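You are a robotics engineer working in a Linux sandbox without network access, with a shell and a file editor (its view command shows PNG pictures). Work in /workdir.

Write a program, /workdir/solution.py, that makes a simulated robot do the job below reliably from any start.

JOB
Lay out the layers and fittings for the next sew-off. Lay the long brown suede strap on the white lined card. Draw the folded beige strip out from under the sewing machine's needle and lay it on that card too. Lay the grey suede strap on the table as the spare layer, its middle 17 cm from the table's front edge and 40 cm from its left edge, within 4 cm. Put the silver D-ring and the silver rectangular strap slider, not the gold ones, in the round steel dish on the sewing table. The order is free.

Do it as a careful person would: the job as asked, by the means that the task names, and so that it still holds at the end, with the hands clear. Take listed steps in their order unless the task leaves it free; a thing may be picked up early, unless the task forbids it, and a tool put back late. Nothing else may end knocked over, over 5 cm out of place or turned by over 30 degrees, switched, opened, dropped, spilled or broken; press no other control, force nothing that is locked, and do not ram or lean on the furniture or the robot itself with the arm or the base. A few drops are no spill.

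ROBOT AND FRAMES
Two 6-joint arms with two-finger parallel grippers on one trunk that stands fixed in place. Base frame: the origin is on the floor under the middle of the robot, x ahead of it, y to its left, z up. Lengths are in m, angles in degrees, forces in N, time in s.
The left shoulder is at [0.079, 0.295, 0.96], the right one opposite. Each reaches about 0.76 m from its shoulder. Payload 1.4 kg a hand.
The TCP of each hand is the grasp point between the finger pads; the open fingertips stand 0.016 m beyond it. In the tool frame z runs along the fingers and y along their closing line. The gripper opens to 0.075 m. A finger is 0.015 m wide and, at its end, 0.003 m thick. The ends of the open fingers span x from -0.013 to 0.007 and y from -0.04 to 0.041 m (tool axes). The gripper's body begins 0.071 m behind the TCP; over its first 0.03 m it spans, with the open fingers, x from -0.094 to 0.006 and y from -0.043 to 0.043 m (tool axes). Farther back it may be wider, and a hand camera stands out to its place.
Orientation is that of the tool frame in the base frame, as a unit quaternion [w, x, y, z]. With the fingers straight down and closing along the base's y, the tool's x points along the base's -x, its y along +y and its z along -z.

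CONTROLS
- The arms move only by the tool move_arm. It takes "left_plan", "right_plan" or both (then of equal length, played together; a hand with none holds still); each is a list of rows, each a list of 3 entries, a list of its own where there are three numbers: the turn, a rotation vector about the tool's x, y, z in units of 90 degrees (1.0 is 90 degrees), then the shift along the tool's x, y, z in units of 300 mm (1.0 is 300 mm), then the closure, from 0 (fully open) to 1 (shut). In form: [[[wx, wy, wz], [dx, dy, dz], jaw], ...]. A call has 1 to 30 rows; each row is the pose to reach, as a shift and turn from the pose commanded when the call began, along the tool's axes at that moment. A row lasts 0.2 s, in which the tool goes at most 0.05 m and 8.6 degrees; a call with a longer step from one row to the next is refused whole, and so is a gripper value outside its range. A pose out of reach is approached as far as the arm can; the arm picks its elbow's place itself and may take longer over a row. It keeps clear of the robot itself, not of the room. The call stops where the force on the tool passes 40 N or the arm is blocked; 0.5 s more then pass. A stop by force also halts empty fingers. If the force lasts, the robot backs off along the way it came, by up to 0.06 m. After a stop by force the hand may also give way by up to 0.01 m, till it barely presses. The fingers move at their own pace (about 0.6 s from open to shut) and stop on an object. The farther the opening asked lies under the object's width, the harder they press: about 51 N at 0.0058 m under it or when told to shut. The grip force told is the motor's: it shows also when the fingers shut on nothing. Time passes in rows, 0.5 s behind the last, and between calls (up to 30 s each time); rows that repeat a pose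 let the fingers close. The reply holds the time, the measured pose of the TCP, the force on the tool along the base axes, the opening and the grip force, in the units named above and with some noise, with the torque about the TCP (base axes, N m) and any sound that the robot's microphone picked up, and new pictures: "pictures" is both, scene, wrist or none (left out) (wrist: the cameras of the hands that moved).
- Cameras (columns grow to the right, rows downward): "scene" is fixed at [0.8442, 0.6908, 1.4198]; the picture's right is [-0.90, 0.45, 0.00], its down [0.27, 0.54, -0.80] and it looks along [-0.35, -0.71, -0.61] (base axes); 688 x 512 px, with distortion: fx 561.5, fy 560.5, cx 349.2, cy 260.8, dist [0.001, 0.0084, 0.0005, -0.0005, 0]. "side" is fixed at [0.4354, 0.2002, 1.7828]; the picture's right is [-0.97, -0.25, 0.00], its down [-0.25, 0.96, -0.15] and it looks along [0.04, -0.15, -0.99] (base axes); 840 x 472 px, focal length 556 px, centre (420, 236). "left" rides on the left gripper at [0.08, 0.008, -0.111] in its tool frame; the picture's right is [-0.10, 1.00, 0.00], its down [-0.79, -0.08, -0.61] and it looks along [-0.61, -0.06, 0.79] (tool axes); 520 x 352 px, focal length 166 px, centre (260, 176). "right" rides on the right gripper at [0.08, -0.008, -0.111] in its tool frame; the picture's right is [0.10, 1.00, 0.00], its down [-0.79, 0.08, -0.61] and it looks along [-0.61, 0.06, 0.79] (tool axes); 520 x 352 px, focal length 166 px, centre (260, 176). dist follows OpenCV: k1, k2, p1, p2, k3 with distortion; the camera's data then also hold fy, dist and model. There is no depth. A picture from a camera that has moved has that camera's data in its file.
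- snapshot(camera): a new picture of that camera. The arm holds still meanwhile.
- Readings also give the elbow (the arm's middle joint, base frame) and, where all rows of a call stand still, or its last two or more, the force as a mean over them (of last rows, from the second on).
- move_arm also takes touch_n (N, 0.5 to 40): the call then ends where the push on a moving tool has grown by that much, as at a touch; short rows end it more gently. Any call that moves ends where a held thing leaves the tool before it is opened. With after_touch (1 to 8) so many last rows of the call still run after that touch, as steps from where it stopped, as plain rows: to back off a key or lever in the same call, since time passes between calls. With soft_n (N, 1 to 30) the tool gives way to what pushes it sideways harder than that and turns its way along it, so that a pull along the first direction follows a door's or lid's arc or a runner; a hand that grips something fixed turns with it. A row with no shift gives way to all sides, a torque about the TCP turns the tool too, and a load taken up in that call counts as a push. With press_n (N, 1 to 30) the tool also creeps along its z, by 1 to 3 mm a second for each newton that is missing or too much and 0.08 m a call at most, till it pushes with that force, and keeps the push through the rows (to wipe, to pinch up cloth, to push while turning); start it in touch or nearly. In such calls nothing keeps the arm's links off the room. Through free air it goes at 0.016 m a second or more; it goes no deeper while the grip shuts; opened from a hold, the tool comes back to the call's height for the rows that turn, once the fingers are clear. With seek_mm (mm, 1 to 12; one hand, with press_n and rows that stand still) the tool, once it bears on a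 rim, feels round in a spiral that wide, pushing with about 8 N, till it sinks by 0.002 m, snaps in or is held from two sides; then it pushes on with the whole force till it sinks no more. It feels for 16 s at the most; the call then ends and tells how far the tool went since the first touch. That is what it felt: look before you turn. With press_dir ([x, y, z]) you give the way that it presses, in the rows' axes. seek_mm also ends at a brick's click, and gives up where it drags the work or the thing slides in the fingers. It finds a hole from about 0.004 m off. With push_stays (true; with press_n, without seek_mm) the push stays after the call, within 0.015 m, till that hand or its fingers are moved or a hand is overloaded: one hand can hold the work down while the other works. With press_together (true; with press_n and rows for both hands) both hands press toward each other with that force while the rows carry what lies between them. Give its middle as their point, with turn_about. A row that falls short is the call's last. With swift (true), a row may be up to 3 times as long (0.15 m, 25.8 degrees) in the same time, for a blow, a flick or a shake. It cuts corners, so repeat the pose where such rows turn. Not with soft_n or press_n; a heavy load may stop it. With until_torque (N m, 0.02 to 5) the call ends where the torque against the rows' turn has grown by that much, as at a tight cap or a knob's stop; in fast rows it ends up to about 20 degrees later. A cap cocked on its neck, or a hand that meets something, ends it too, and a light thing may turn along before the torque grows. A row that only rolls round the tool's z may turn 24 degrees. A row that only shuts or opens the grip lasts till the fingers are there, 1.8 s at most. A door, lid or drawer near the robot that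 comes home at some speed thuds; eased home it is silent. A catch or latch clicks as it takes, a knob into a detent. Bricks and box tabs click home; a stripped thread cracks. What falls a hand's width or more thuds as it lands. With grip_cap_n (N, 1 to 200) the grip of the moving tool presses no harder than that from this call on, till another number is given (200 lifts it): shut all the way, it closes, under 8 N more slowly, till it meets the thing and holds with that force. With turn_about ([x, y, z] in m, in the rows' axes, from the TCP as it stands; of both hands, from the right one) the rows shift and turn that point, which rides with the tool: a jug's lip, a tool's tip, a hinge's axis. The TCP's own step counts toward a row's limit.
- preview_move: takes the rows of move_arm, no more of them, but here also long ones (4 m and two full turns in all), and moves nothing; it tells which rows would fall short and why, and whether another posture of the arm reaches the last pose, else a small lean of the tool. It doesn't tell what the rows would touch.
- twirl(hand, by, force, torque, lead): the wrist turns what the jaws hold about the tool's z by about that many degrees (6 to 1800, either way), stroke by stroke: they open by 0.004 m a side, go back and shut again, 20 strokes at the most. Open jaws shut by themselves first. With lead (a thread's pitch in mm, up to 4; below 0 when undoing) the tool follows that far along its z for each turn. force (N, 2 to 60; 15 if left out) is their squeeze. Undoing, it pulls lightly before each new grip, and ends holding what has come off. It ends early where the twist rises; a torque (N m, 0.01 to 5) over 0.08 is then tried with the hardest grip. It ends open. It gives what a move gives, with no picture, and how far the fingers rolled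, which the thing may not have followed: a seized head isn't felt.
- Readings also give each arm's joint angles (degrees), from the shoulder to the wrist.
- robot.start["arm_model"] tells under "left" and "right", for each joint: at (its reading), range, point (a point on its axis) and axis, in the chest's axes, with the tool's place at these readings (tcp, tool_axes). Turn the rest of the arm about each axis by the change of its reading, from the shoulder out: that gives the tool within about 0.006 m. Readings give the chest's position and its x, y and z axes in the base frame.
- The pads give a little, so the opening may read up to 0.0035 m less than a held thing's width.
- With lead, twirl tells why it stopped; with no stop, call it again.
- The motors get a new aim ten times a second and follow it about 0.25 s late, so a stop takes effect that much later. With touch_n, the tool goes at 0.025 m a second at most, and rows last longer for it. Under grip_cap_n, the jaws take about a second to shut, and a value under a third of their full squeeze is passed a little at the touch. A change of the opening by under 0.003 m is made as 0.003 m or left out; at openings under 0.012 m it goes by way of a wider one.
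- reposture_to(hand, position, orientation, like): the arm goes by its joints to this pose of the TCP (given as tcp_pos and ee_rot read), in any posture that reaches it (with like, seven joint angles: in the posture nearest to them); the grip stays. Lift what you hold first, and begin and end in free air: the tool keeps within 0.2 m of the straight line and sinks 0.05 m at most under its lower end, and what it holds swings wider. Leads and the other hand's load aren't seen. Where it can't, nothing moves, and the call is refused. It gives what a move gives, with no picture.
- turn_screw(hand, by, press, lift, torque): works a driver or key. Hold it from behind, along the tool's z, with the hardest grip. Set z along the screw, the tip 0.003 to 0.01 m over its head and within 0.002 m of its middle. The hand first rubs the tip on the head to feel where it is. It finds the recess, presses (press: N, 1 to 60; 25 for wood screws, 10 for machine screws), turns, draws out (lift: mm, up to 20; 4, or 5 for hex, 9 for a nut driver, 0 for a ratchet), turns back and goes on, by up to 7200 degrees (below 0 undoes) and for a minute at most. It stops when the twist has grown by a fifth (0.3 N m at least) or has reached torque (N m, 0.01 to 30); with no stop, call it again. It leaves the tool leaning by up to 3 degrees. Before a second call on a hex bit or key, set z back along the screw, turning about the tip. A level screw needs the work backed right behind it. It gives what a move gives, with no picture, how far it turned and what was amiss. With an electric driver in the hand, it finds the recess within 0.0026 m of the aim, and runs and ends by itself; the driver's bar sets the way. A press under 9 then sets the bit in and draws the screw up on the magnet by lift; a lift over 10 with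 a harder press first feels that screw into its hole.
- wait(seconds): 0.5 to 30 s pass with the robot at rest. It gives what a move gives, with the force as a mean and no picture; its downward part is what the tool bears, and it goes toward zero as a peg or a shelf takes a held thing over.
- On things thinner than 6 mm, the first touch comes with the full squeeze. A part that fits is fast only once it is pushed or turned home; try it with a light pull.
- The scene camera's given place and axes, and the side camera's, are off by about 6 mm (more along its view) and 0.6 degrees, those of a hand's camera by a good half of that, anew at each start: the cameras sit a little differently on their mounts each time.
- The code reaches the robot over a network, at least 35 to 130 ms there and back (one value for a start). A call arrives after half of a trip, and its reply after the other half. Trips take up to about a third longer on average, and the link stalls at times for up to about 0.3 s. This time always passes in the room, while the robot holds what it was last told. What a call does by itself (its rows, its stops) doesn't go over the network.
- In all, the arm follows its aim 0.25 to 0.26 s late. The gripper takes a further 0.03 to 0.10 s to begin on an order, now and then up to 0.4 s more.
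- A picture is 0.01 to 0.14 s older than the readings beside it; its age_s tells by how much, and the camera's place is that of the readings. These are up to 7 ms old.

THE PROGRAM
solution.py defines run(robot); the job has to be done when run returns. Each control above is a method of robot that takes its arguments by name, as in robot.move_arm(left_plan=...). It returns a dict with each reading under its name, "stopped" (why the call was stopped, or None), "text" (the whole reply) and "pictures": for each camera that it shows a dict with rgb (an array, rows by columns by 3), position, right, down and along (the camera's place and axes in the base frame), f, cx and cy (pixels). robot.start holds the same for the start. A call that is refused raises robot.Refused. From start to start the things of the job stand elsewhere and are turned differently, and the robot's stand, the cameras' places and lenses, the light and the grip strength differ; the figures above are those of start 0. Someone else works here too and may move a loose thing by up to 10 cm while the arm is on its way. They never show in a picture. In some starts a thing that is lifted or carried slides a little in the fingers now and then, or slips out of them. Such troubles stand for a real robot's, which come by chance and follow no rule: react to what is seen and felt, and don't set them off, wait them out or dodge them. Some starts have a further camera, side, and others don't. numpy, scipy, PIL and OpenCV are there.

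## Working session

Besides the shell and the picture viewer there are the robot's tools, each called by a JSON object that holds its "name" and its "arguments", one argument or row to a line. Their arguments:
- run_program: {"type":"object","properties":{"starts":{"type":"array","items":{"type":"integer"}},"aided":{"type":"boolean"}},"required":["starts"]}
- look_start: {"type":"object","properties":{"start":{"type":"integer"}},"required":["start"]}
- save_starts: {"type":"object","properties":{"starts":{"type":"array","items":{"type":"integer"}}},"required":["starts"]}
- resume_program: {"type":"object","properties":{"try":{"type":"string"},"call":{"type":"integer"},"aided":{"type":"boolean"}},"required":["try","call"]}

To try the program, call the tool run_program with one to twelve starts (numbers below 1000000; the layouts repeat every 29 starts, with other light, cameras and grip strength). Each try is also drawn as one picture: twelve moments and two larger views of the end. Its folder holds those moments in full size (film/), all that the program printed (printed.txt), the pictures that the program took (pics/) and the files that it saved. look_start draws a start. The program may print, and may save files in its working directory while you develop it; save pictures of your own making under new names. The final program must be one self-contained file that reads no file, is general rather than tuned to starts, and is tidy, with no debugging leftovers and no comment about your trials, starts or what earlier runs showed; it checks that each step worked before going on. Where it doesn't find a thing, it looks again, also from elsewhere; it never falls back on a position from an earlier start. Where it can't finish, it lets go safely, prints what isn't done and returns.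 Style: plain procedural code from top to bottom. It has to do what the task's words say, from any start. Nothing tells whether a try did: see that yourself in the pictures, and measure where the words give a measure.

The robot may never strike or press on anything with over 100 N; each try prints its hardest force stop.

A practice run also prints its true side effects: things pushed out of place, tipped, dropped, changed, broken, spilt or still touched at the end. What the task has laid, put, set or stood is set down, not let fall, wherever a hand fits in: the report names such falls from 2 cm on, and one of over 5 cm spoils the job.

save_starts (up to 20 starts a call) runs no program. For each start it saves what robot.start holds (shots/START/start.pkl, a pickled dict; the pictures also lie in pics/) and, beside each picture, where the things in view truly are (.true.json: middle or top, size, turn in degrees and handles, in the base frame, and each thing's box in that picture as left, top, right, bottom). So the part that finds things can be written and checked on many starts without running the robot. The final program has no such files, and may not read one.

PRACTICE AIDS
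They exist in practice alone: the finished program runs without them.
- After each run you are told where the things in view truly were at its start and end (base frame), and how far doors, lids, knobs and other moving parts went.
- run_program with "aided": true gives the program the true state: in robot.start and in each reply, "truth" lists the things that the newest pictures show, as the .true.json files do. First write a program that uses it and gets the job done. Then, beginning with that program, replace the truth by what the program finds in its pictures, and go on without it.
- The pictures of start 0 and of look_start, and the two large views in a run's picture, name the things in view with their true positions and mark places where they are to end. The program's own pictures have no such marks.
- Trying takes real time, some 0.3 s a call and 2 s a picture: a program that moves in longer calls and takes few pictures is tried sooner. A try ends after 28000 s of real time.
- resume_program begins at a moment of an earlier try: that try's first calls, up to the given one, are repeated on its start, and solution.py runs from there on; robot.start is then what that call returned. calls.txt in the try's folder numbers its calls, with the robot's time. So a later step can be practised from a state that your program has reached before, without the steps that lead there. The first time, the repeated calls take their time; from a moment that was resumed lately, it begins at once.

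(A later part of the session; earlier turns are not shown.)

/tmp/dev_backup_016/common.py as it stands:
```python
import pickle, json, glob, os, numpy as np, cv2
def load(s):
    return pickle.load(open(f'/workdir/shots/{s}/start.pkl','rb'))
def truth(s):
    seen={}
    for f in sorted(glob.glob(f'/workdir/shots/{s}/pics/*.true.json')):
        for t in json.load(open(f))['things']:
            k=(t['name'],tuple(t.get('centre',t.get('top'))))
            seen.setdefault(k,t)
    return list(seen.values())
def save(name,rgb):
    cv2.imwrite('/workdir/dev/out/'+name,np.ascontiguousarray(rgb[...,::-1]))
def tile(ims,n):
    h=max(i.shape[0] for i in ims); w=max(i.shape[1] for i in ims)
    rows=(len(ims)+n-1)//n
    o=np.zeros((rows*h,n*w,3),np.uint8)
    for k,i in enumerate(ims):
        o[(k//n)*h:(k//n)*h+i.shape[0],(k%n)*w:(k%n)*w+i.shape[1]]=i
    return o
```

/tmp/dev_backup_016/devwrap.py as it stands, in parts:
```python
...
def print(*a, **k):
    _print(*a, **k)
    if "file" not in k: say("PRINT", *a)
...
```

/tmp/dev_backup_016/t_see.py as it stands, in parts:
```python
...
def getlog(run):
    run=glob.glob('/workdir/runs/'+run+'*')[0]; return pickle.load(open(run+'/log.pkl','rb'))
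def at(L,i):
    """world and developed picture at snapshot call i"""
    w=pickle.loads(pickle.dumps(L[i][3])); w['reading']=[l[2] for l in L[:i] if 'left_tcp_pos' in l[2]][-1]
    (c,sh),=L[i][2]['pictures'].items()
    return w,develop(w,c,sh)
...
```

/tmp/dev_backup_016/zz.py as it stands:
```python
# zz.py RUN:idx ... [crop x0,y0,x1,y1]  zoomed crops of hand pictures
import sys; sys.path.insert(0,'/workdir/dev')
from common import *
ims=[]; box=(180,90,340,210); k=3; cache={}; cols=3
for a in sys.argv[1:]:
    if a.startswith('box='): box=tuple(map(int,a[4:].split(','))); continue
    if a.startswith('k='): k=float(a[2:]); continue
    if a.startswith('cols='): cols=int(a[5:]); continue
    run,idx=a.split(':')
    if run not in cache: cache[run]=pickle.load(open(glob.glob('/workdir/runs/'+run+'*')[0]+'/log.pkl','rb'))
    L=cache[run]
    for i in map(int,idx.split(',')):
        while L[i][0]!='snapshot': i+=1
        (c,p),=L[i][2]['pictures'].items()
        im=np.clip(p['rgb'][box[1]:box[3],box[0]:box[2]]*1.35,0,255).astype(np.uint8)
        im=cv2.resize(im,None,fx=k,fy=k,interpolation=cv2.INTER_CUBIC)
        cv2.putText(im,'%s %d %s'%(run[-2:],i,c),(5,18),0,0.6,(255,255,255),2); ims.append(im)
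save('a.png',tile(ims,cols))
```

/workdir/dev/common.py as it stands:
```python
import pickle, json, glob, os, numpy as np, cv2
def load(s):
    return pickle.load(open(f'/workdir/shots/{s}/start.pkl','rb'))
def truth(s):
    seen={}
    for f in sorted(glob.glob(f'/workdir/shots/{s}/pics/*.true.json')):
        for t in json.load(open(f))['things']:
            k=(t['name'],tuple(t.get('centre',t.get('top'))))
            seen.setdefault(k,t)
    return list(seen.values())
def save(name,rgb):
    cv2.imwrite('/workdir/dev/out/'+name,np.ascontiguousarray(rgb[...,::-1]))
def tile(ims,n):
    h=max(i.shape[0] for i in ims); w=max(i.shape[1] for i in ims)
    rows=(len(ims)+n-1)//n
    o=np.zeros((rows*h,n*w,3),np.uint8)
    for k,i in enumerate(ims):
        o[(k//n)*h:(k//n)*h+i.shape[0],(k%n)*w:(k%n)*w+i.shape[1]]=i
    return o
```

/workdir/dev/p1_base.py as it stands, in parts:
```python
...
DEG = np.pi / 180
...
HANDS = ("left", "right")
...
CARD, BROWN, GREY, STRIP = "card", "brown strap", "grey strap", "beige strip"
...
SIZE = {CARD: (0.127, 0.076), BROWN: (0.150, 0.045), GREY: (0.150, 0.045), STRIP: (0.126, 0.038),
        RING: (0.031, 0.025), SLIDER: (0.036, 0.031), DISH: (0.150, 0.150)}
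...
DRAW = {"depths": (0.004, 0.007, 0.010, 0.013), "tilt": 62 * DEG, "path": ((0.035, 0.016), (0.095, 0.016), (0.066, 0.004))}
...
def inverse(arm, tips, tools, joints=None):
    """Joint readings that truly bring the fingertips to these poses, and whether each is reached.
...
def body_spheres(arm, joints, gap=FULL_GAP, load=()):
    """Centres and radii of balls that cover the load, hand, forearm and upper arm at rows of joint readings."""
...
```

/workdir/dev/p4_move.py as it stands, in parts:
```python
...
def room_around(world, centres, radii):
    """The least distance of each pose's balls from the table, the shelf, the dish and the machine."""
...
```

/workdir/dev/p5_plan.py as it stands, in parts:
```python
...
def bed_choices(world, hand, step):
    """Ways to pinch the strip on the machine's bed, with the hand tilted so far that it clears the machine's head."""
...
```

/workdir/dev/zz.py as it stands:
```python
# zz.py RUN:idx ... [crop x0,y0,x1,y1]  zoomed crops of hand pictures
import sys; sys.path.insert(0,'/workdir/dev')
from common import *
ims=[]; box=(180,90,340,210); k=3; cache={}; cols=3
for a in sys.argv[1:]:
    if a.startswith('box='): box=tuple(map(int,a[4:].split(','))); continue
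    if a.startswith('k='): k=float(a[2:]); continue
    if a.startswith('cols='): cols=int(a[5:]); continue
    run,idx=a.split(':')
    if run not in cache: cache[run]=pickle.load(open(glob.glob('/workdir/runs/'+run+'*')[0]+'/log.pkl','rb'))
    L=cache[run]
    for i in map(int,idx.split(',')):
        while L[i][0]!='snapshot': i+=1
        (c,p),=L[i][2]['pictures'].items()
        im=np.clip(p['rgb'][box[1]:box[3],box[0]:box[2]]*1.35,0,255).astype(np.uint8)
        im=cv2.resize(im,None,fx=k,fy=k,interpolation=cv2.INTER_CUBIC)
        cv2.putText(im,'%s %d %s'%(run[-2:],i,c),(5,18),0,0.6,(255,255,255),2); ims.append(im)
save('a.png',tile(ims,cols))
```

```bash
cd /workdir/dev && python3 zz.py box=130,60,390,260 k=1.8 cols=3 019_start158:143,146,168 019_start162:140,143,169 019_start149:118,120,125; cat calls.py; python3 calls.py 019_start158 139 168 | cut -c1-170
```

```text
from t_see import *
run=glob.glob('/workdir/runs/'+sys.argv[1]+'*')[0]; L=pickle.load(open(run+'/log.pkl','rb'))
np.set_printoptions(suppress=True,linewidth=200)
prev=L[0][2]; W=None
for i,(n,k,r,snap) in enumerate(L):
    if snap: W=snap
    if n=='move_arm':
        h='left' if 'left_plan' in k else 'right'; rows=k[h+'_plan']
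        if int(sys.argv[2])<=i<=int(sys.argv[3]):
            _,R=read_pose({'reading':prev},h); d=R@np.array(rows[-1][1])*300
            W['reading']=r; tip,tool=pose_of(W,h)
            print(i,h[0],len(rows),'cmd',d.round(1),'got',((np.array(r[h+'_tcp_pos'])-prev[h+'_tcp_pos'])*1000).round(1),'tip',(tip*1000).round(1),'F',r[h+'_force'],'gap',r[h+'_finger_gap'],r[h+'_finger_force'],{a:b for a,b in k.items() if 'plan' not in a},(r['stopped'] or '')[:70])
        prev=r
139 r 2 cmd [0. 0. 0.] got [ 5.2  3.4 13.4] tip [719.   14.1 841.2] F [-3.1, -0.9, 5.2] gap 0.0031 7.8 {'grip_cap_n': 200} 
140 r 11 cmd [-12.6   4.2  66.4] got [-29.   -5.8  -9.6] tip [690.1   8.2 830.1] F [7.2, 3.5, -1.7] gap 0.003 7.0 {} 
141 r 11 cmd [-65.9  -0.6   6.1] got [-66.3  -2.7   5.7] tip [625.5   5.4 837.5] F [5.2, 3.0, -2.1] gap 0.003 7.8 {} 
143 r 8 cmd [-76.8  51.2 -50.2] got [-72.4  55.3 -35.9] tip [549.4  56.1 795.5] F [-10.7, -11.5, -0.5] gap 0.003 8.2 {} 
146 r 1 cmd [-2.3  0.1 -4.9] got [-2.7  0.7 -2.7] tip [546.9  56.6 792.8] F [6.9, 5.8, 0.3] gap 0.003 7.4 {} 
147 r 1 cmd [ 0.1 -0.4 -5. ] got [ 0.1  0.  -2.5] tip [546.9  56.5 790.1] F [0.4, -0.2, 1.5] gap 0.003 6.8 {} 
148 r 1 cmd [ 0.1 -0.4 -5. ] got [-1.8 -1.8 -8.7] tip [544.9  54.8 781.4] F [-7.8, -7.5, 1.2] gap 0.003 7.5 {} 
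149 r 1 cmd [ 2.   1.2 -5.1] got [ 4.1  3.4 -1.2] tip [549.5  58.9 781.6] F [-2.6, -2.8, 2.3] gap 0.003 7.0 {} 
150 r 1 cmd [-2.4 -2.7 -4.9] got [ 1.4 -1.1 -1.4] tip [550.8  56.2 779. ] F [5.9, 6.0, 2.9] gap 0.003 7.5 {} 
151 r 1 cmd [-3.5 -0.1 -4.9] got [-0.4 -0.5 -1.1] tip [550.3  56.8 778.5] F [-5.8, -6.4, 3.9] gap 0.003 7.7 {} 
152 r 1 cmd [-2.9 -0.5 -4.9] got [-0.2  0.7  0.5] tip [549.6  57.3 778.5] F [-0.8, -1.2, 3.2] gap 0.003 7.1 {} 
153 r 1 cmd [-2.3 -1.1 -5. ] got [-0.7  0.8 -0.2] tip [549.1  58.3 778.7] F [0.9, 1.3, 4.3] gap 0.003 7.0 {} 
154 r 1 cmd [-1.7 -2.  -5. ] got [-0.3  0.2 -1.2] tip [548.8  58.3 777.1] F [-3.7, -3.1, 5.6] gap 0.003 7.5 {} 
155 r 1 cmd [-1.3 -2.  -5.1] got [ 0.4 -0.2 -0.2] tip [549.8  58.  777.3] F [2.5, 3.3, 5.8] gap 0.003 7.4 {} 
156 r 1 cmd [-2.3 -1.6 -5.2] got [ 0.8  0.5 -1.3] tip [550.   59.3 776.2] F [1.6, 1.4, 6.4] gap 0.0031 7.8 {} 
157 r 1 cmd [-2.4 -2.8 -5.2] got [ 0.5 -1.  -0.7] tip [550.7  57.4 775. ] F [-3.2, -3.1, 7.1] gap 0.0031 8.1 {} 
158 r 1 cmd [-3.1 -0.9 -5.3] got [-0.2  1.7 -1.4] tip [550.2  59.4 773.4] F [-2.1, -2.1, 8.0] gap 0.0031 8.4 {} 
159 r 1 cmd [-2.5 -2.8 -5.4] got [-0.6 -0.5 -0.4] tip [549.5  59.  772.8] F [3.0, 1.6, 7.9] gap 0.0032 8.4 {} 
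160 r 1 cmd [-1.8 -2.4 -5.4] got [ 0.6 -1.5 -2.3] tip [550.2  57.7 770.6] F [1.1, 2.1, 7.7] gap 0.0032 8.6 {} 
161 r 1 cmd [-2.3 -1.  -5.4] got [-0.3  0.  -1.2] tip [549.7  57.8 769.5] F [-5.9, -5.5, 8.5] gap 0.0032 8.9 {} 
162 r 1 cmd [-1.8 -1.1 -5.4] got [-0.7  0.5 -1. ] tip [549.4  57.4 768.7] F [-4.4, -4.3, 9.4] gap 0.0032 8.3 {} 
163 r 9 cmd [27.2 17.8 75.6] got [ 2.4  2.3 13.9] tip [551.6  60.6 782.4] F [7.1, 6.2, 0.3] gap 0.003 7.2 {} 
164 r 2 cmd [0. 0. 0.] got [-0.6 -1.2 -3. ] tip [550.9  58.9 779.3] F [-1.3, 1.6, -0.1] gap 0.0477 0.1 {'grip_cap_n': 200} 
165 r 8 cmd [-44.7   6.1  55.9] got [-45.    3.7  44.2] tip [506.5  63.6 823.9] F [3.3, 4.0, -0.7] gap 0.0477 0.0 {} 
166 r 20 cmd [-198.1 -523.4  176.2] got [-204.4 -522.4  177.8] tip [ 299.1 -468.8 1001.8] F [-2.3, 2.5, -1.7] gap 0.0477 0.0 {} 
168 l 14 cmd [ 249.7 -202.9 -190.9] got [ 246.7 -200.9 -187.8] tip [548.3 271.8 819.4] F [-1.9, 0.9, 1.2] gap 0.075 0.0 {} 
```

View /workdir/runs/019_start149/film.png

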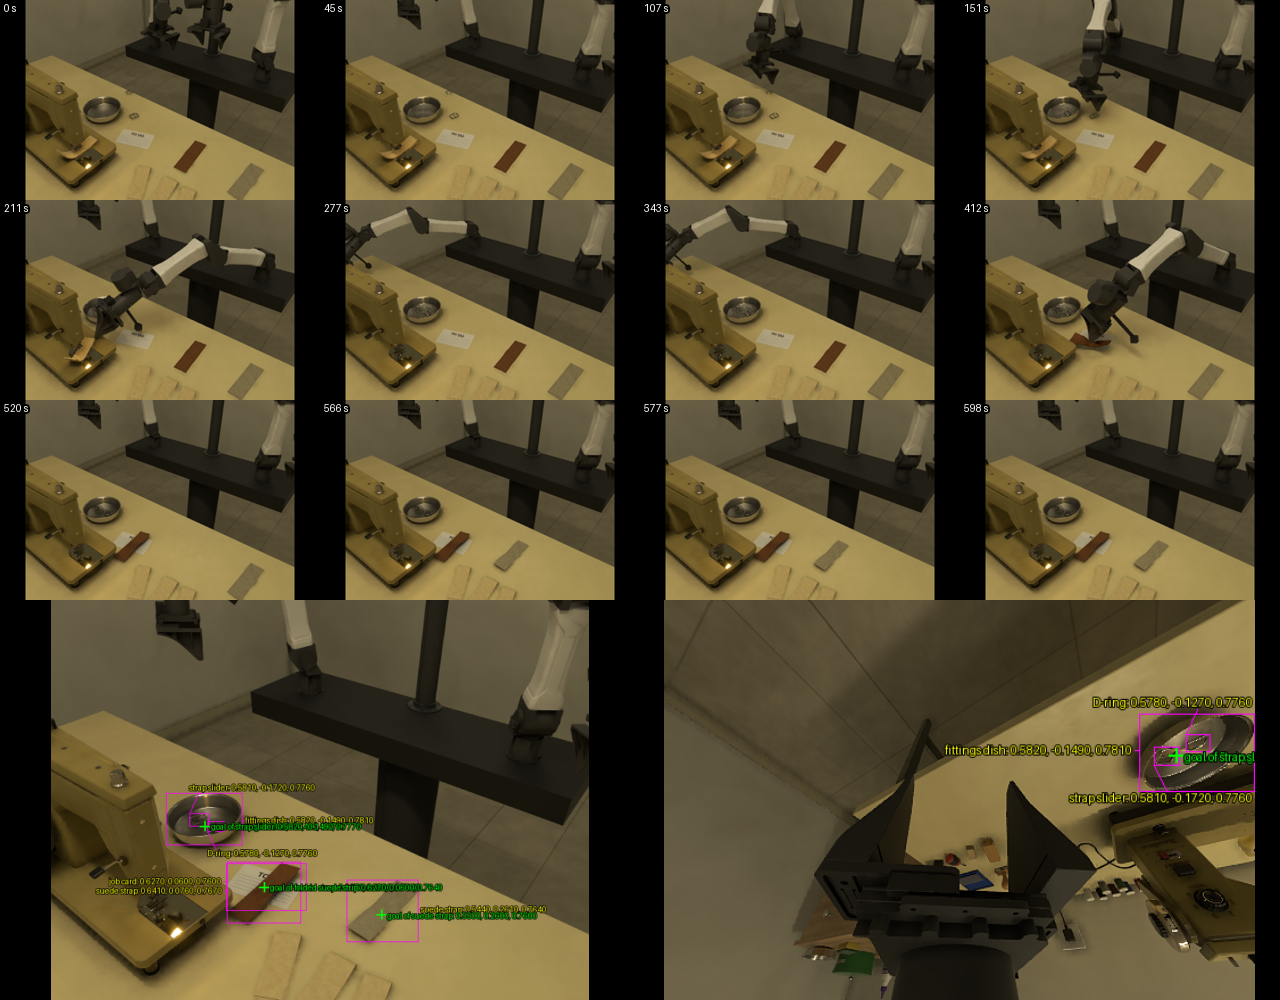

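View /workdir/dev/out/a.png

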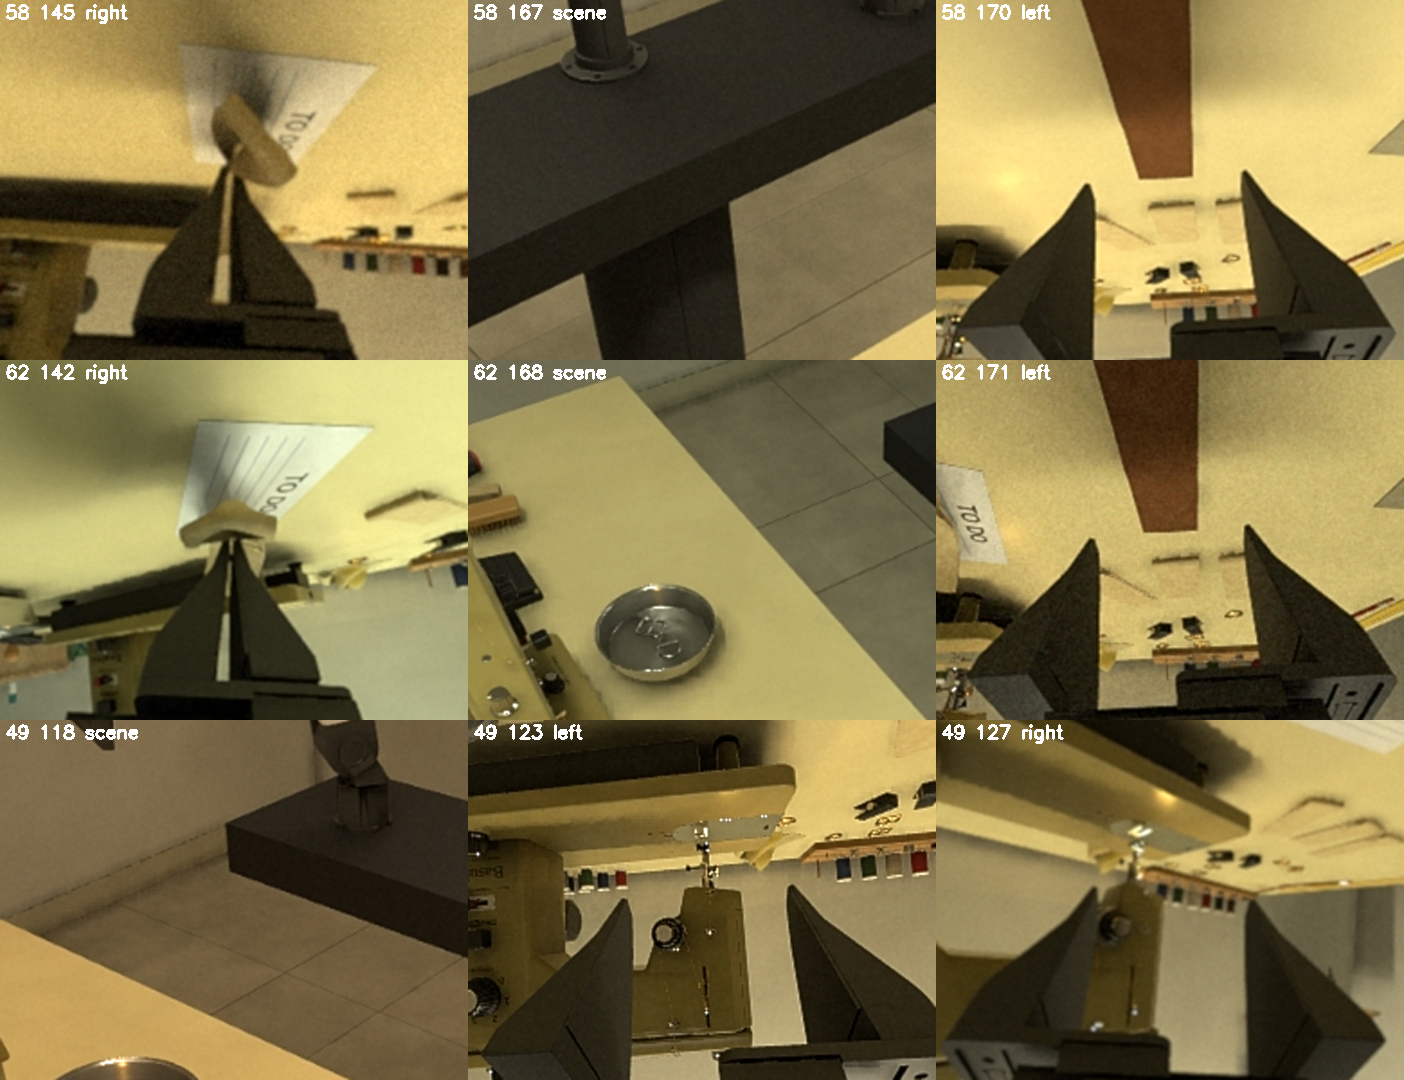

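```bash
cd /workdir/dev && python3 calls.py 019_start149 105 118 | cut -c1-170; python3 calls.py 019_start149 203 216 | cut -c1-170;  python3 calls.py 019_start162 112 168 | cut -c1-150
```

```text
105 r 15 cmd [-265.3 -290.   157.7] got [-264.8 -291.5  152.3] tip [ 295.5 -462.5  993.5] F [0.9, 1.0, -1.9] gap 0.0746 0.0 {} 
106 l 21 cmd [ 336.9 -456.3 -169.1] got [ 334.2 -455.  -170.2] tip [642.    4.5 844.1] F [-4.6, 3.6, 1.4] gap 0.075 0.0 {} 
107 l 2 cmd [0. 0. 0.] got [ 0.1 -0.3  0.2] tip [642.    3.8 844.4] F [-4.6, 3.0, 1.7] gap 0.062 0.0 {'grip_cap_n': 200} 
108 l 13 cmd [95.4  1.1 -2.2] got [96.6 -2.3  3.4] tip [738.6   1.3 848.1] F [-12.2, 4.5, 2.6] gap 0.062 0.1 {} 
109 l 1 cmd [-0.  -0.4 -7.8] got [ 1.9 -1.5 -5.5] tip [740.1  -0.3 842.2] F [2.7, -3.0, 0.2] gap 0.062 0.0 {} 
110 l 1 cmd [-1.7  1.2 -5. ] got [ -2.1   1.2 -11.3] tip [738.1   1.1 830.1] F [-1.0, 0.8, 0.5] gap 0.062 0.1 {} 
111 l 1 cmd [ 0.4 -0.2 -4.9] got [ 0.  -0.1 -0.3] tip [738.1   1.1 830.5] F [-3.8, 1.3, 1.0] gap 0.062 0.1 {} 
112 l 1 cmd [ 0.3 -0.2 -4.9] got [ 0.9 -0.5  0.1] tip [738.8  -0.4 830.3] F [-6.2, 2.1, 1.0] gap 0.062 0.1 {} 
113 l 2 cmd [0. 0. 0.] got [ 0.9  0.9 -0.1] tip [739.4   0.8 829.5] F [1.9, -1.5, 0.8] gap 0.0 19.7 {'grip_cap_n': 6} 
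115 l 7 cmd [-52.3  13.3  34.5] got [-54.   16.5  12.8] tip [686.5  18.  843. ] F [8.0, -4.6, -2.6] gap 0.0 20.6 {} 
116 l 21 cmd [-373.9  442.3  171.5] got [-381.5  441.6  168.6] tip [296.3 470.6 999.9] F [-2.0, -2.3, -2.1] gap 0.0 15.8 {} 
203 l 2 cmd [0. 0. 0.] got [ 0.   0.1 -0.5] tip [550.6 260.9 802.7] F [-1.3, 1.3, 1.8] gap 0.0668 0.0 {'grip_cap_n': 200} 
204 l 4 cmd [  0.    0.  -25.9] got [  3.3  -0.5 -23.4] tip [553.7 259.6 779.2] F [0.3, 0.4, 2.4] gap 0.0668 0.1 {} 
205 l 1 cmd [-2.7 -1.1 -5.1] got [-3.  -0.4 -4.9] tip [550.6 260.1 773.9] F [-4.7, 1.5, 3.5] gap 0.0668 0.0 {} 
206 l 1 cmd [ 0.3 -1.5 -5. ] got [-1.5 -2.1 -5.7] tip [548.9 257.6 768. ] F [-2.6, 0.8, 1.9] gap 0.0668 0.0 {} 
207 l 1 cmd [ 1.9  0.9 -5.1] got [ 1.1  0.3 -4.3] tip [550.4 257.5 764.4] F [-1.1, -0.4, 2.9] gap 0.0668 0.0 {} 
208 l 1 cmd [ 0.4  1.  -5. ] got [ 0.5  0.4 -0.7] tip [550.5 258.  763.2] F [-4.6, 0.1, 5.9] gap 0.0668 0.0 {} 
209 l 1 cmd [ 0.3  0.4 -5. ] got [ 0.   1.  -0.2] tip [550.6 258.9 763.2] F [-9.5, 0.4, 9.4] gap 0.0667 0.1 {} 
210 l 1 cmd [ 0.2 -0.4 -5. ] got [ 0.  -0.7 -0.2] tip [550.6 258.3 762.6] F [-10.5, 2.2, 12.0] gap 0.0666 0.1 {} 
211 l 2 cmd [0. 0. 0.] got [22.7 -1.5  9.9] tip [574.6 256.2 774.5] F [-2.6, 0.4, 5.9] gap 0.0011 60.1 {'grip_cap_n': 200} 
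212 l 5 cmd [-4.4  1.  43.8] got [-23.8   3.5   7.9] tip [549.7 260.7 780.4] F [0.6, -0.5, -2.6] gap 0.001 60.1 {} 
214 l 16 cmd [ 109.  -177.6    2.7] got [ 111.  -177.    17.3] tip [653.1  73.8 797.1] F [-8.1, 2.0, 0.4] gap 0.0006 59.2 {} 
215 l 3 cmd [-25.5 -10.    0.4] got [-25.7 -11.6   0. ] tip [624.9  61.2 796.5] F [8.3, -2.5, 1.5] gap 0.0005 59.2 {} 
112 r 1 cmd [ 3.1  5.1 -1.2] got [6.3 6.6 1.5] tip [655.  -46.6 845.1] F [-8.9, -4.4, 2.9] gap 0.0749 0.0 {} 
113 r 2 cmd [0. 0. 0.] got [-0.1  0.2  0.2] tip [654.6 -45.5 845.1] F [-3.9, -3.4, 1.4] gap 0.0616 0.1 {'grip_cap_n': 200} 
114 r 13 cmd [93.9 -4.2 -0. ] got [95.9  1.5  5.9] tip [748.8 -45.1 850.8] F [-5.0, -1.5, 1.0] gap 0.0616 0.1 {} 
115 r 2 cmd [ -1.9  -2.5 -10.6] got [-2.2 -2.7 -8.3] tip [746.4 -47.3 842.3] F [2.6, 1.2, 0.9] gap 0.0616 0.2 {} 
116 r 1 cmd [ 0.4 -0.4 -5. ] got [-0.7 -1.1 -5.5] tip [746.  -48.9 836. ] F [-1.7, -0.6, 2.3] gap 0.0616 0.0 {} 
117 r 1 cmd [ 0.8  1.2 -5.1] got [ 0.   0.9 -7. ] tip [746.2 -48.4 829.5] F [-7.3, -1.5, 3.3] gap 0.0616 0.1 {} 
118 r 1 cmd [ 0.5  0.7 -5.1] got [ 2.5  0.7 -0.3] tip [748.3 -47.1 828.7] F [-6.4, -1.5, 2.8] gap 0.0616 0.1 {} 
119 r 1 cmd [-1.4 -0.5 -4.8] got [ 1.3  1.1 -0.7] tip [749.5 -46.  828.1] F [-11.4, -3.8, 2.9] gap 0.0616 0.0 {} 
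120 r 2 cmd [0. 0. 0.] got [1.9 0.2 0.1] tip [751.4 -45.4 829.3] F [-5.1, -1.6, 1.6] gap 0.0385 3.9 {'grip_cap_n': 6} 
121 r 10 cmd [-30.7   3.   34.4] got [-35.1  -2.3   9.7] tip [717.5 -48.2 838.6] F [7.7, 2.7, -0.7] gap 0.0353 4.5 {} 
122 r 12 cmd [-60.9  -0.3   0.4] got [-61.9  -0.7  -2.9] tip [656.4 -48.6 835.1] F [7.8, 2.7, -1.0] gap 0.0353 4.7 {} 
123 r 7 cmd [ 29.2   0.1 -12.3] got [29.1  4.6  5.4] tip [685.2 -44.  840.4] F [-2.5, -0.2, 0.8] gap 0.022 2.6 {} 
124 r 1 cmd [ 0.4 -1.2 -6.8] got [ 0.8 -0.3 -5.6] tip [685.9 -44.1 835.1] F [-10.9, -5.8, 2.6] gap 0.0122 3.0 {} 
125 r 2 cmd [0. 0. 0.] got [ 0.5 -0.4  0.1] tip [686.5 -45.1 835.5] F [-4.7, -1.6, 1.5] gap 0.0619 0.0 {'grip_cap_n': 200} 
126 r 2 cmd [ 0.5  1.4 18.9] got [-2.7  0.3 -1.8] tip [683.5 -43.9 833.6] F [5.7, 2.0, -3.3] gap 0.0619 0.1 {} 
127 r 2 cmd [ 3.1 -1.1 11.5] got [ 2.5 -1.3 11.6] tip [686.2 -45.6 845.6] F [0.2, 0.3, -2.9] gap 0.0619 0.0 {} 
128 r 3 cmd [  1.6   1.  -12.8] got [ 5.5 -0.5  4.3] tip [690.8 -47.3 847. ] F [-14.3, -7.7, 0.7] gap 0.0619 0.0 {} 
129 r 3 cmd [20.6  0.3 -1.7] got [19.5  4.3  1. ] tip [709.9 -43.3 849.2] F [-9.7, -3.9, 1.3] gap 0.0619 0.1 {} 
130 r 1 cmd [ 0.5 -3.  -8.9] got [ 1.7 -5.7 -4.8] tip [711.4 -49.  843.1] F [2.0, 1.3, 1.8] gap 0.0619 0.0 {} 
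131 r 1 cmd [-1.   2.6 -3. ] got [-1.2  1.3 -6.2] tip [710.  -47.7 836.8] F [-0.4, -0.1, 1.0] gap 0.0619 0.0 {} 
132 r 1 cmd [ 0.1  1.2 -5.1] got [ 0.3  2.  -5. ] tip [710.6 -46.3 831.8] F [3.1, 1.5, -0.4] gap 0.0619 0.0 {} 
133 r 1 cmd [-0.4 -0.1 -5. ] got [ 0.6 -0.7 -2. ] tip [710.9 -46.2 829.8] F [0.7, 0.3, 1.4] gap 0.0619 0.1 {} 
134 r 1 cmd [-0.7 -0.2 -5. ] got [-0.5  0.1 -2.3] tip [710.6 -46.3 827.9] F [3.1, 2.3, 2.9] gap 0.0619 0.0 {} 
135 r 1 cmd [-0.3 -0.  -4.9] got [-0.2  1.1 -0.7] tip [710.5 -45.  827.7] F [-14.4, -6.9, 3.7] gap 0.0619 0.1 {} 
136 r 2 cmd [0. 0. 0.] got [ 8.8  4.4 13.5] tip [719.4 -40.6 842. ] F [-1.8, -0.5, 3.5] gap 0.0014 54.1 {'grip_cap_n': 200} 
137 r 7 cmd [-20.9  -1.4  32.2] got [-25.3  -6.6  -0.5] tip [694.4 -47.2 840.4] F [14.2, 6.2, -1.0] gap 0.0014 54.3 {} 
138 r 11 cmd [-66.1  -0.4   4.9] got [-70.8  -1.9  -2. ] tip [624.7 -48.5 839.2] F [5.9, 2.9, -0.3] gap 0.0011 54.1 {} 
140 r 9 cmd [-57.   91.9 -52.7] got [-54.1  93.4 -38.5] tip [567.   41.1 796.4] F [0.7, -0.8, -0.1] gap 0.0011 54.5 {} 
143 r 1 cmd [-1.3  1.6 -5. ] got [-1.7  2.4 -4.7] tip [565.1  43.4 791.4] F [-9.0, -10.3, 0.2] gap 0.0011 54.4 {} 
144 r 1 cmd [ 0.3 -1.  -5. ] got [ 0.2 -1.2 -4.2] tip [565.2  42.4 787.5] F [-1.9, -2.6, 2.5] gap 0.0011 54.3 {} 
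145 r 1 cmd [ 0.2 -0.  -5. ] got [ 0.1  0.1 -3.1] tip [565.2  42.8 784.2] F [-2.5, -2.9, 1.5] gap 0.0011 54.5 {} 
146 r 1 cmd [ 0.3 -0.4 -5. ] got [ 2.1  1.7 -2.3] tip [567.4  44.3 781.5] F [2.9, 1.9, 1.2] gap 0.0011 53.5 {} 
147 r 1 cmd [-1.8 -1.8 -4.9] got [ 1.3 -0.3 -0.7] tip [569.1  44.3 781.7] F [2.3, 2.6, 1.7] gap 0.0011 54.3 {} 
148 r 1 cmd [-3.4 -1.7 -4.9] got [-0.3 -0.5 -0.7] tip [568.3  43.6 780.3] F [0.7, -0.1, 3.2] gap 0.0011 53.6 {} 
149 r 1 cmd [-2.6 -1.  -5. ] got [-0.4  0.  -1.3] tip [568.2  43.3 779.3] F [-10.6, -10.3, 4.9] gap 0.0011 54.5 {} 
150 r 1 cmd [-2.4 -0.8 -4.9] got [ 0.8  0.7 -0.6] tip [569.  44. 779.] F [-9.3, -8.3, 3.3] gap 0.0011 53.9 {} 
151 r 1 cmd [-3.1 -1.5 -5.1] got [ 0.2  0.3 -1.2] tip [569.1  44.1 777. ] F [-1.9, -2.4, 5.6] gap 0.0011 53.4 {} 
152 r 1 cmd [-3.1 -1.5 -5.1] got [ 0.7  0.6 -1.3] tip [570.2  44.8 775.8] F [6.7, 6.3, 4.6] gap 0.0011 53.9 {} 
153 r 1 cmd [-4.  -2.  -5.3] got [-1.6 -0.3 -1.2] tip [568.4  44.7 775.1] F [4.4, 3.5, 4.5] gap 0.0011 54.3 {} 
154 r 1 cmd [-2.2 -1.9 -5.2] got [-1.4 -0.5  0. ] tip [566.9  44.5 774.9] F [-7.4, -6.9, 6.3] gap 0.0011 54.2 {} 
155 r 1 cmd [-0.8 -1.8 -5.2] got [ 1.   0.2 -1.2] tip [567.9  44.6 774. ] F [2.3, 3.1, 6.4] gap 0.0011 54.4 {} 
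156 r 1 cmd [-1.7 -1.8 -5.3] got [ 1.4 -0.4 -1. ] tip [569.3  43.7 772.5] F [6.0, 4.3, 7.6] gap 0.0011 54.1 {} 
157 r 1 cmd [-3.  -0.8 -5.4] got [-0.4 -0.1 -0.3] tip [569.1  44.2 773. ] F [-0.3, -0.1, 8.0] gap 0.0011 53.7 {} 
158 r 1 cmd [-2.7 -1.3 -5.5] got [ 0.  -0.1 -1.2] tip [568.8  43.6 770.9] F [-5.2, -4.6, 9.1] gap 0.0011 54.1 {} 
159 r 1 cmd [-2.4 -0.6 -5.4] got [-1.   0.8 -0.3] tip [568.1  44.4 771.2] F [-3.9, -4.0, 9.0] gap 0.0011 54.2 {} 
160 r 1 cmd [-1.7 -1.4 -5.4] got [ 1.7  0.3 -0.7] tip [569.8  44.4 770.2] F [1.8, 2.0, 9.8] gap 0.0011 54.5 {} 
161 r 1 cmd [-3.2 -1.3 -5.8] got [-0.3  0.2 -0.8] tip [568.9  45.1 769. ] F [2.4, 2.4, 10.9] gap 0.0011 53.7 {} 
162 r 1 cmd [-2.3 -2.  -5.8] got [-0.7 -0.1 -0.9] tip [568.7  44.9 768.3] F [-5.9, -5.7, 10.7] gap 0.0011 53.3 {} 
163 r 1 cmd [-2.  -1.8 -5.7] got [ 0.7 -0.3 -0.9] tip [569.4  44.5 767.5] F [-4.5, -3.2, 11.7] gap 0.0011 54.4 {} 
164 r 12 cmd [ 33.3  19.3 106.5] got [-0.4  1.  13.7] tip [568.9  45.5 781.7] F [3.6, 1.8, 1.7] gap 0.0011 54.0 {} 
165 r 2 cmd [0. 0. 0.] got [ 0.4 -0.5  0. ] tip [569.5  44.6 781.2] F [0.3, 0.5, -0.6] gap 0.0482 0.0 {'grip_cap_n': 200} 
166 r 8 cmd [-44.8  13.2  52.4] got [-41.6  12.9  44.9] tip [527.6  58.7 826.5] F [4.6, 5.0, -1.4] gap 0.0482 0.0 {} 
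167 r 20 cmd [-220.2 -522.5  174.3] got [-228.3 -519.9  180. ] tip [ 295.2 -468.4 1003.3] F [-2.1, 3.0, -3.0] gap 0.0482 0.1 {} 
```

```bash
cd /workdir/dev && cat > t_far.py <<'E'
from t_see import *
for run in sys.argv[1:]:
    L=getlog(run); i=[k for k,l in enumerate(L) if l[0]=='snapshot' and 'strip end' in l[3]][0]
    w,_=at(L,i); print(run,w['strip end'].round(4))
    for hand in HANDS:
        c=bed_choices(w,hand,DRAW)
        for d in DRAW['depths']:
            m=np.isclose(c['offset']+SIZE[STRIP][0]/2,d); k=np.where(m,c['cost'],np.inf).argmin()
            if not np.isfinite(c['cost'][k]) or not m[k]: print(hand,d,'inf'); continue
            j,_=inverse(w['arms'][hand],c['tip'][k],c['tool'][k]); ce,ra=body_spheres(w['arms'][hand],j,0.062)
            rooms=[room_around(w,ce[:,b:b+1],ra[b:b+1])[0] for b in range(len(ra))]
            print(hand,d,'cost %.2f tilt %d skew %d'%(c['cost'][k],c['tilt'][k]/DEG,np.arctan2(-c['tool'][k][0,1],c['tool'][k][1,1])/DEG),(j[0]/DEG).round(),'room %.1f ball %d'%(min(rooms)*1000,np.argmin(rooms)))
print((w['arms']['left']['range']/DEG).round())
E
python3 t_far.py 019_start149 019_start158 019_start162 019_start152;  sed -n '/===== beige/,/===== brown/p' ../runs/019_start152/say.txt | sed 's/array//g; s/  */ /g' | cut -c1-120; grep -h "strip end" ../runs/019*/say.txt | cut -c1-90
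```

```text
019_start149 [ 0.7344  0.001  -0.0023]
left 0.004 cost 1.90 tilt 66 skew -15 [26. 81. 30.  4. 99.  1.] room 12.1 ball 10
left 0.007 cost 1.90 tilt 66 skew -20 [24. 82. 29.  4. 93. -2.] room 12.1 ball 10
left 0.01 cost 1.98 tilt 66 skew -20 [24. 84. 23.  7. 93. -2.] room 12.1 ball 10
left 0.013 cost 2.08 tilt 67 skew -20 [24. 83. 28.  2. 93. -2.] room 6.4 ball 10
right 0.004 cost 1.57 tilt 66 skew 9 [ 28.  79.  33.   1. 105.   4.] room 12.1 ball 21
right 0.007 cost 1.71 tilt 66 skew 9 [ 27.  81.  29.   3. 105.   4.] room 9.9 ball 16
right 0.01 cost 1.68 tilt 67 skew 9 [ 27.  80.  32.  -1. 106.   4.] room 6.4 ball 21
right 0.013 cost 1.66 tilt 67 skew 9 [ 27.  83.  28.   1. 105.   4.] room 6.4 ball 21
019_start158 [7.349e-01 7.700e-03 2.000e-04]
left 0.004 cost 3.13 tilt 67 skew -19 [24. 84. 26.  4. 94.  1.] room 6.4 ball 10
left 0.007 cost 3.30 tilt 67 skew -19 [24. 87. 20.  7. 93.  1.] room 5.6 ball 10
left 0.01 inf
left 0.013 inf
right 0.004 cost 2.68 tilt 67 skew 15 [ 26.  82.  29.   2. 100.   2.] room 6.4 ball 21
right 0.007 cost 2.77 tilt 67 skew 15 [ 26.  85.  23.   5. 100.   2.] room 6.4 ball 21
right 0.01 inf
right 0.013 inf
019_start162 [ 0.7337 -0.0477 -0.0008]
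left 0.004 cost 3.75 tilt 67 skew -25 [28. 87. 20.  3. 94.  3.] room 6.3 ball 10
left 0.007 inf
left 0.01 inf
left 0.013 inf
right 0.004 cost 1.13 tilt 66 skew 0 [ 25.  78.  35.   3. 112.   7.] room 12.1 ball 21
right 0.007 cost 0.87 tilt 66 skew 0 [ 25.  80.  31.   5. 112.   7.] room 12.1 ball 21
right 0.01 cost 0.75 tilt 66 skew 4 [ 24.  79.  35.   2. 107.   4.] room 12.1 ball 21
right 0.013 cost 0.62 tilt 66 skew 4 [ 23.  80.  31.   4. 107.   4.] room 10.7 ball 16
019_start152 [0.4661 0.4124 0.7824]
left 0.004 cost 1.12 tilt 62 skew 44 [ -1.  20. 141. -36. 127.  22.] room 17.2 ball 16
left 0.007 cost 0.81 tilt 62 skew 44 [ -2.  21. 140. -36. 127.  22.] room 14.8 ball 16
left 0.01 cost 0.62 tilt 62 skew 44 [ -2.  21. 140. -36. 126.  22.] room 11.8 ball 16
left 0.013 cost 0.37 tilt 64 skew 44 [ -2.  22. 140. -40. 127.  21.] room 12.4 ball 16
right 0.004 inf
right 0.007 inf
right 0.01 inf
right 0.013 inf
[[-148.  173.]
 [ -88.  118.]
 [   2.  175.]
 [ -88.   88.]
 [   2.  178.]
 [-118.  118.]]
107 ===== beige strip
107 pinch beige strip left cost 0.4 tilt 64 offset -0.050
115 touch [ 0.0038 0.0013 -0.0005] 1
116 gap 0.0 16.0 [ 0.0035 0.0022 -0.0012]
116 PRINT Mishap: the fingers missed the beige strip.
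120 find scene card (([0.255, 0.311, 1.87 ]), 0.95)
120 ===== beige strip
132 strip end [0.4761 0.4195 0.7824] 0.6158056937489991 [ 0.353 -0.662]
132 pinch beige strip left cost 1.2 tilt 66 offset -0.050
140 touch [ 0.0041 0.0015 -0.0001] 1
141 gap 0.037 6.4 [ 0.0034 0.0014 -0.001 ]
144 drawn 0.037 [-0.0577 -0.0553 0.0036]
147 pinch beige strip left cost 0.7 tilt 44 offset -0.021
155 touch [ 0.0007 0.0006 -0.0113] 0
156 gap 0.005 53.7 [-0.0017 0.0008 -0.0133]
159 find side card (([0.255, 0.311, 1.87 ]), 0.03)
160 find scene card (([0.255, 0.311, 1.87 ]), 0.76)
160 lay cost 0.9 tilt 35 heading 287
163 find left card (([0.255, 0.311, 1.87 ]), 0.88)
170 touch [ 0. -0.0004 0.0019] 1
171 release 0.0048 [-0.0036 -0.0029 0.0077]
175 find scene beige strip (([0.27 , 0.313, 1.882]), 0.87)
175 find scene card (([0.255, 0.311, 1.87 ]), 0.66)
175 ===== brown strap
36 strip end [ 0.734  -0.0487 -0.0023] 0.7766330267081737 [ 0.359 -0.664]
36 strip end [ 0.7344  0.001  -0.0023] 0.7882238788216852 [ 0.359 -0.662]
132 strip end [ 0.6429 -0.6368 -0.0023] 0.366053792241934 [ 0.269 -1.3  ]
163 strip end [ 0.6449 -0.6368 -0.0023] 0.3612670200054784 [ 0.271 -1.3  ]
195 strip end [ 0.6429 -0.6368 -0.0023] 0.36224264452094224 [ 0.269 -1.3  ]
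36 strip end [0.4661 0.4124 0.7824] 0.48862289976737444 [ 0.341 -0.66 ]
132 strip end [0.4761 0.4195 0.7824] 0.6158056937489991 [ 0.353 -0.662]
36 strip end [ 0.6882 -0.0952 -0.0012] 0.6833610310805728 [ 0.357 -0.666]
36 strip end [0.7349 0.0077 0.0002] 0.6582868001542029 [ 0.357 -0.666]
36 strip end [ 0.7367 -0.0467  0.0037] 0.6109963580006604 [ 0.359 -0.664]
36 strip end [ 0.7337 -0.0477 -0.0008] 0.7598163824897947 [ 0.359 -0.664]
36 strip end [ 0.7285 -0.0458 -0.0013] 0.6443574007458663 [ 0.353 -0.666]
36 strip end [ 0.6799 -0.0433  0.0031] 0.5989199626712451 [ 0.357 -0.666]
36 strip end [ 0.6861 -0.048   0.0009] 0.6631048946261433 [ 0.359 -0.666]
```

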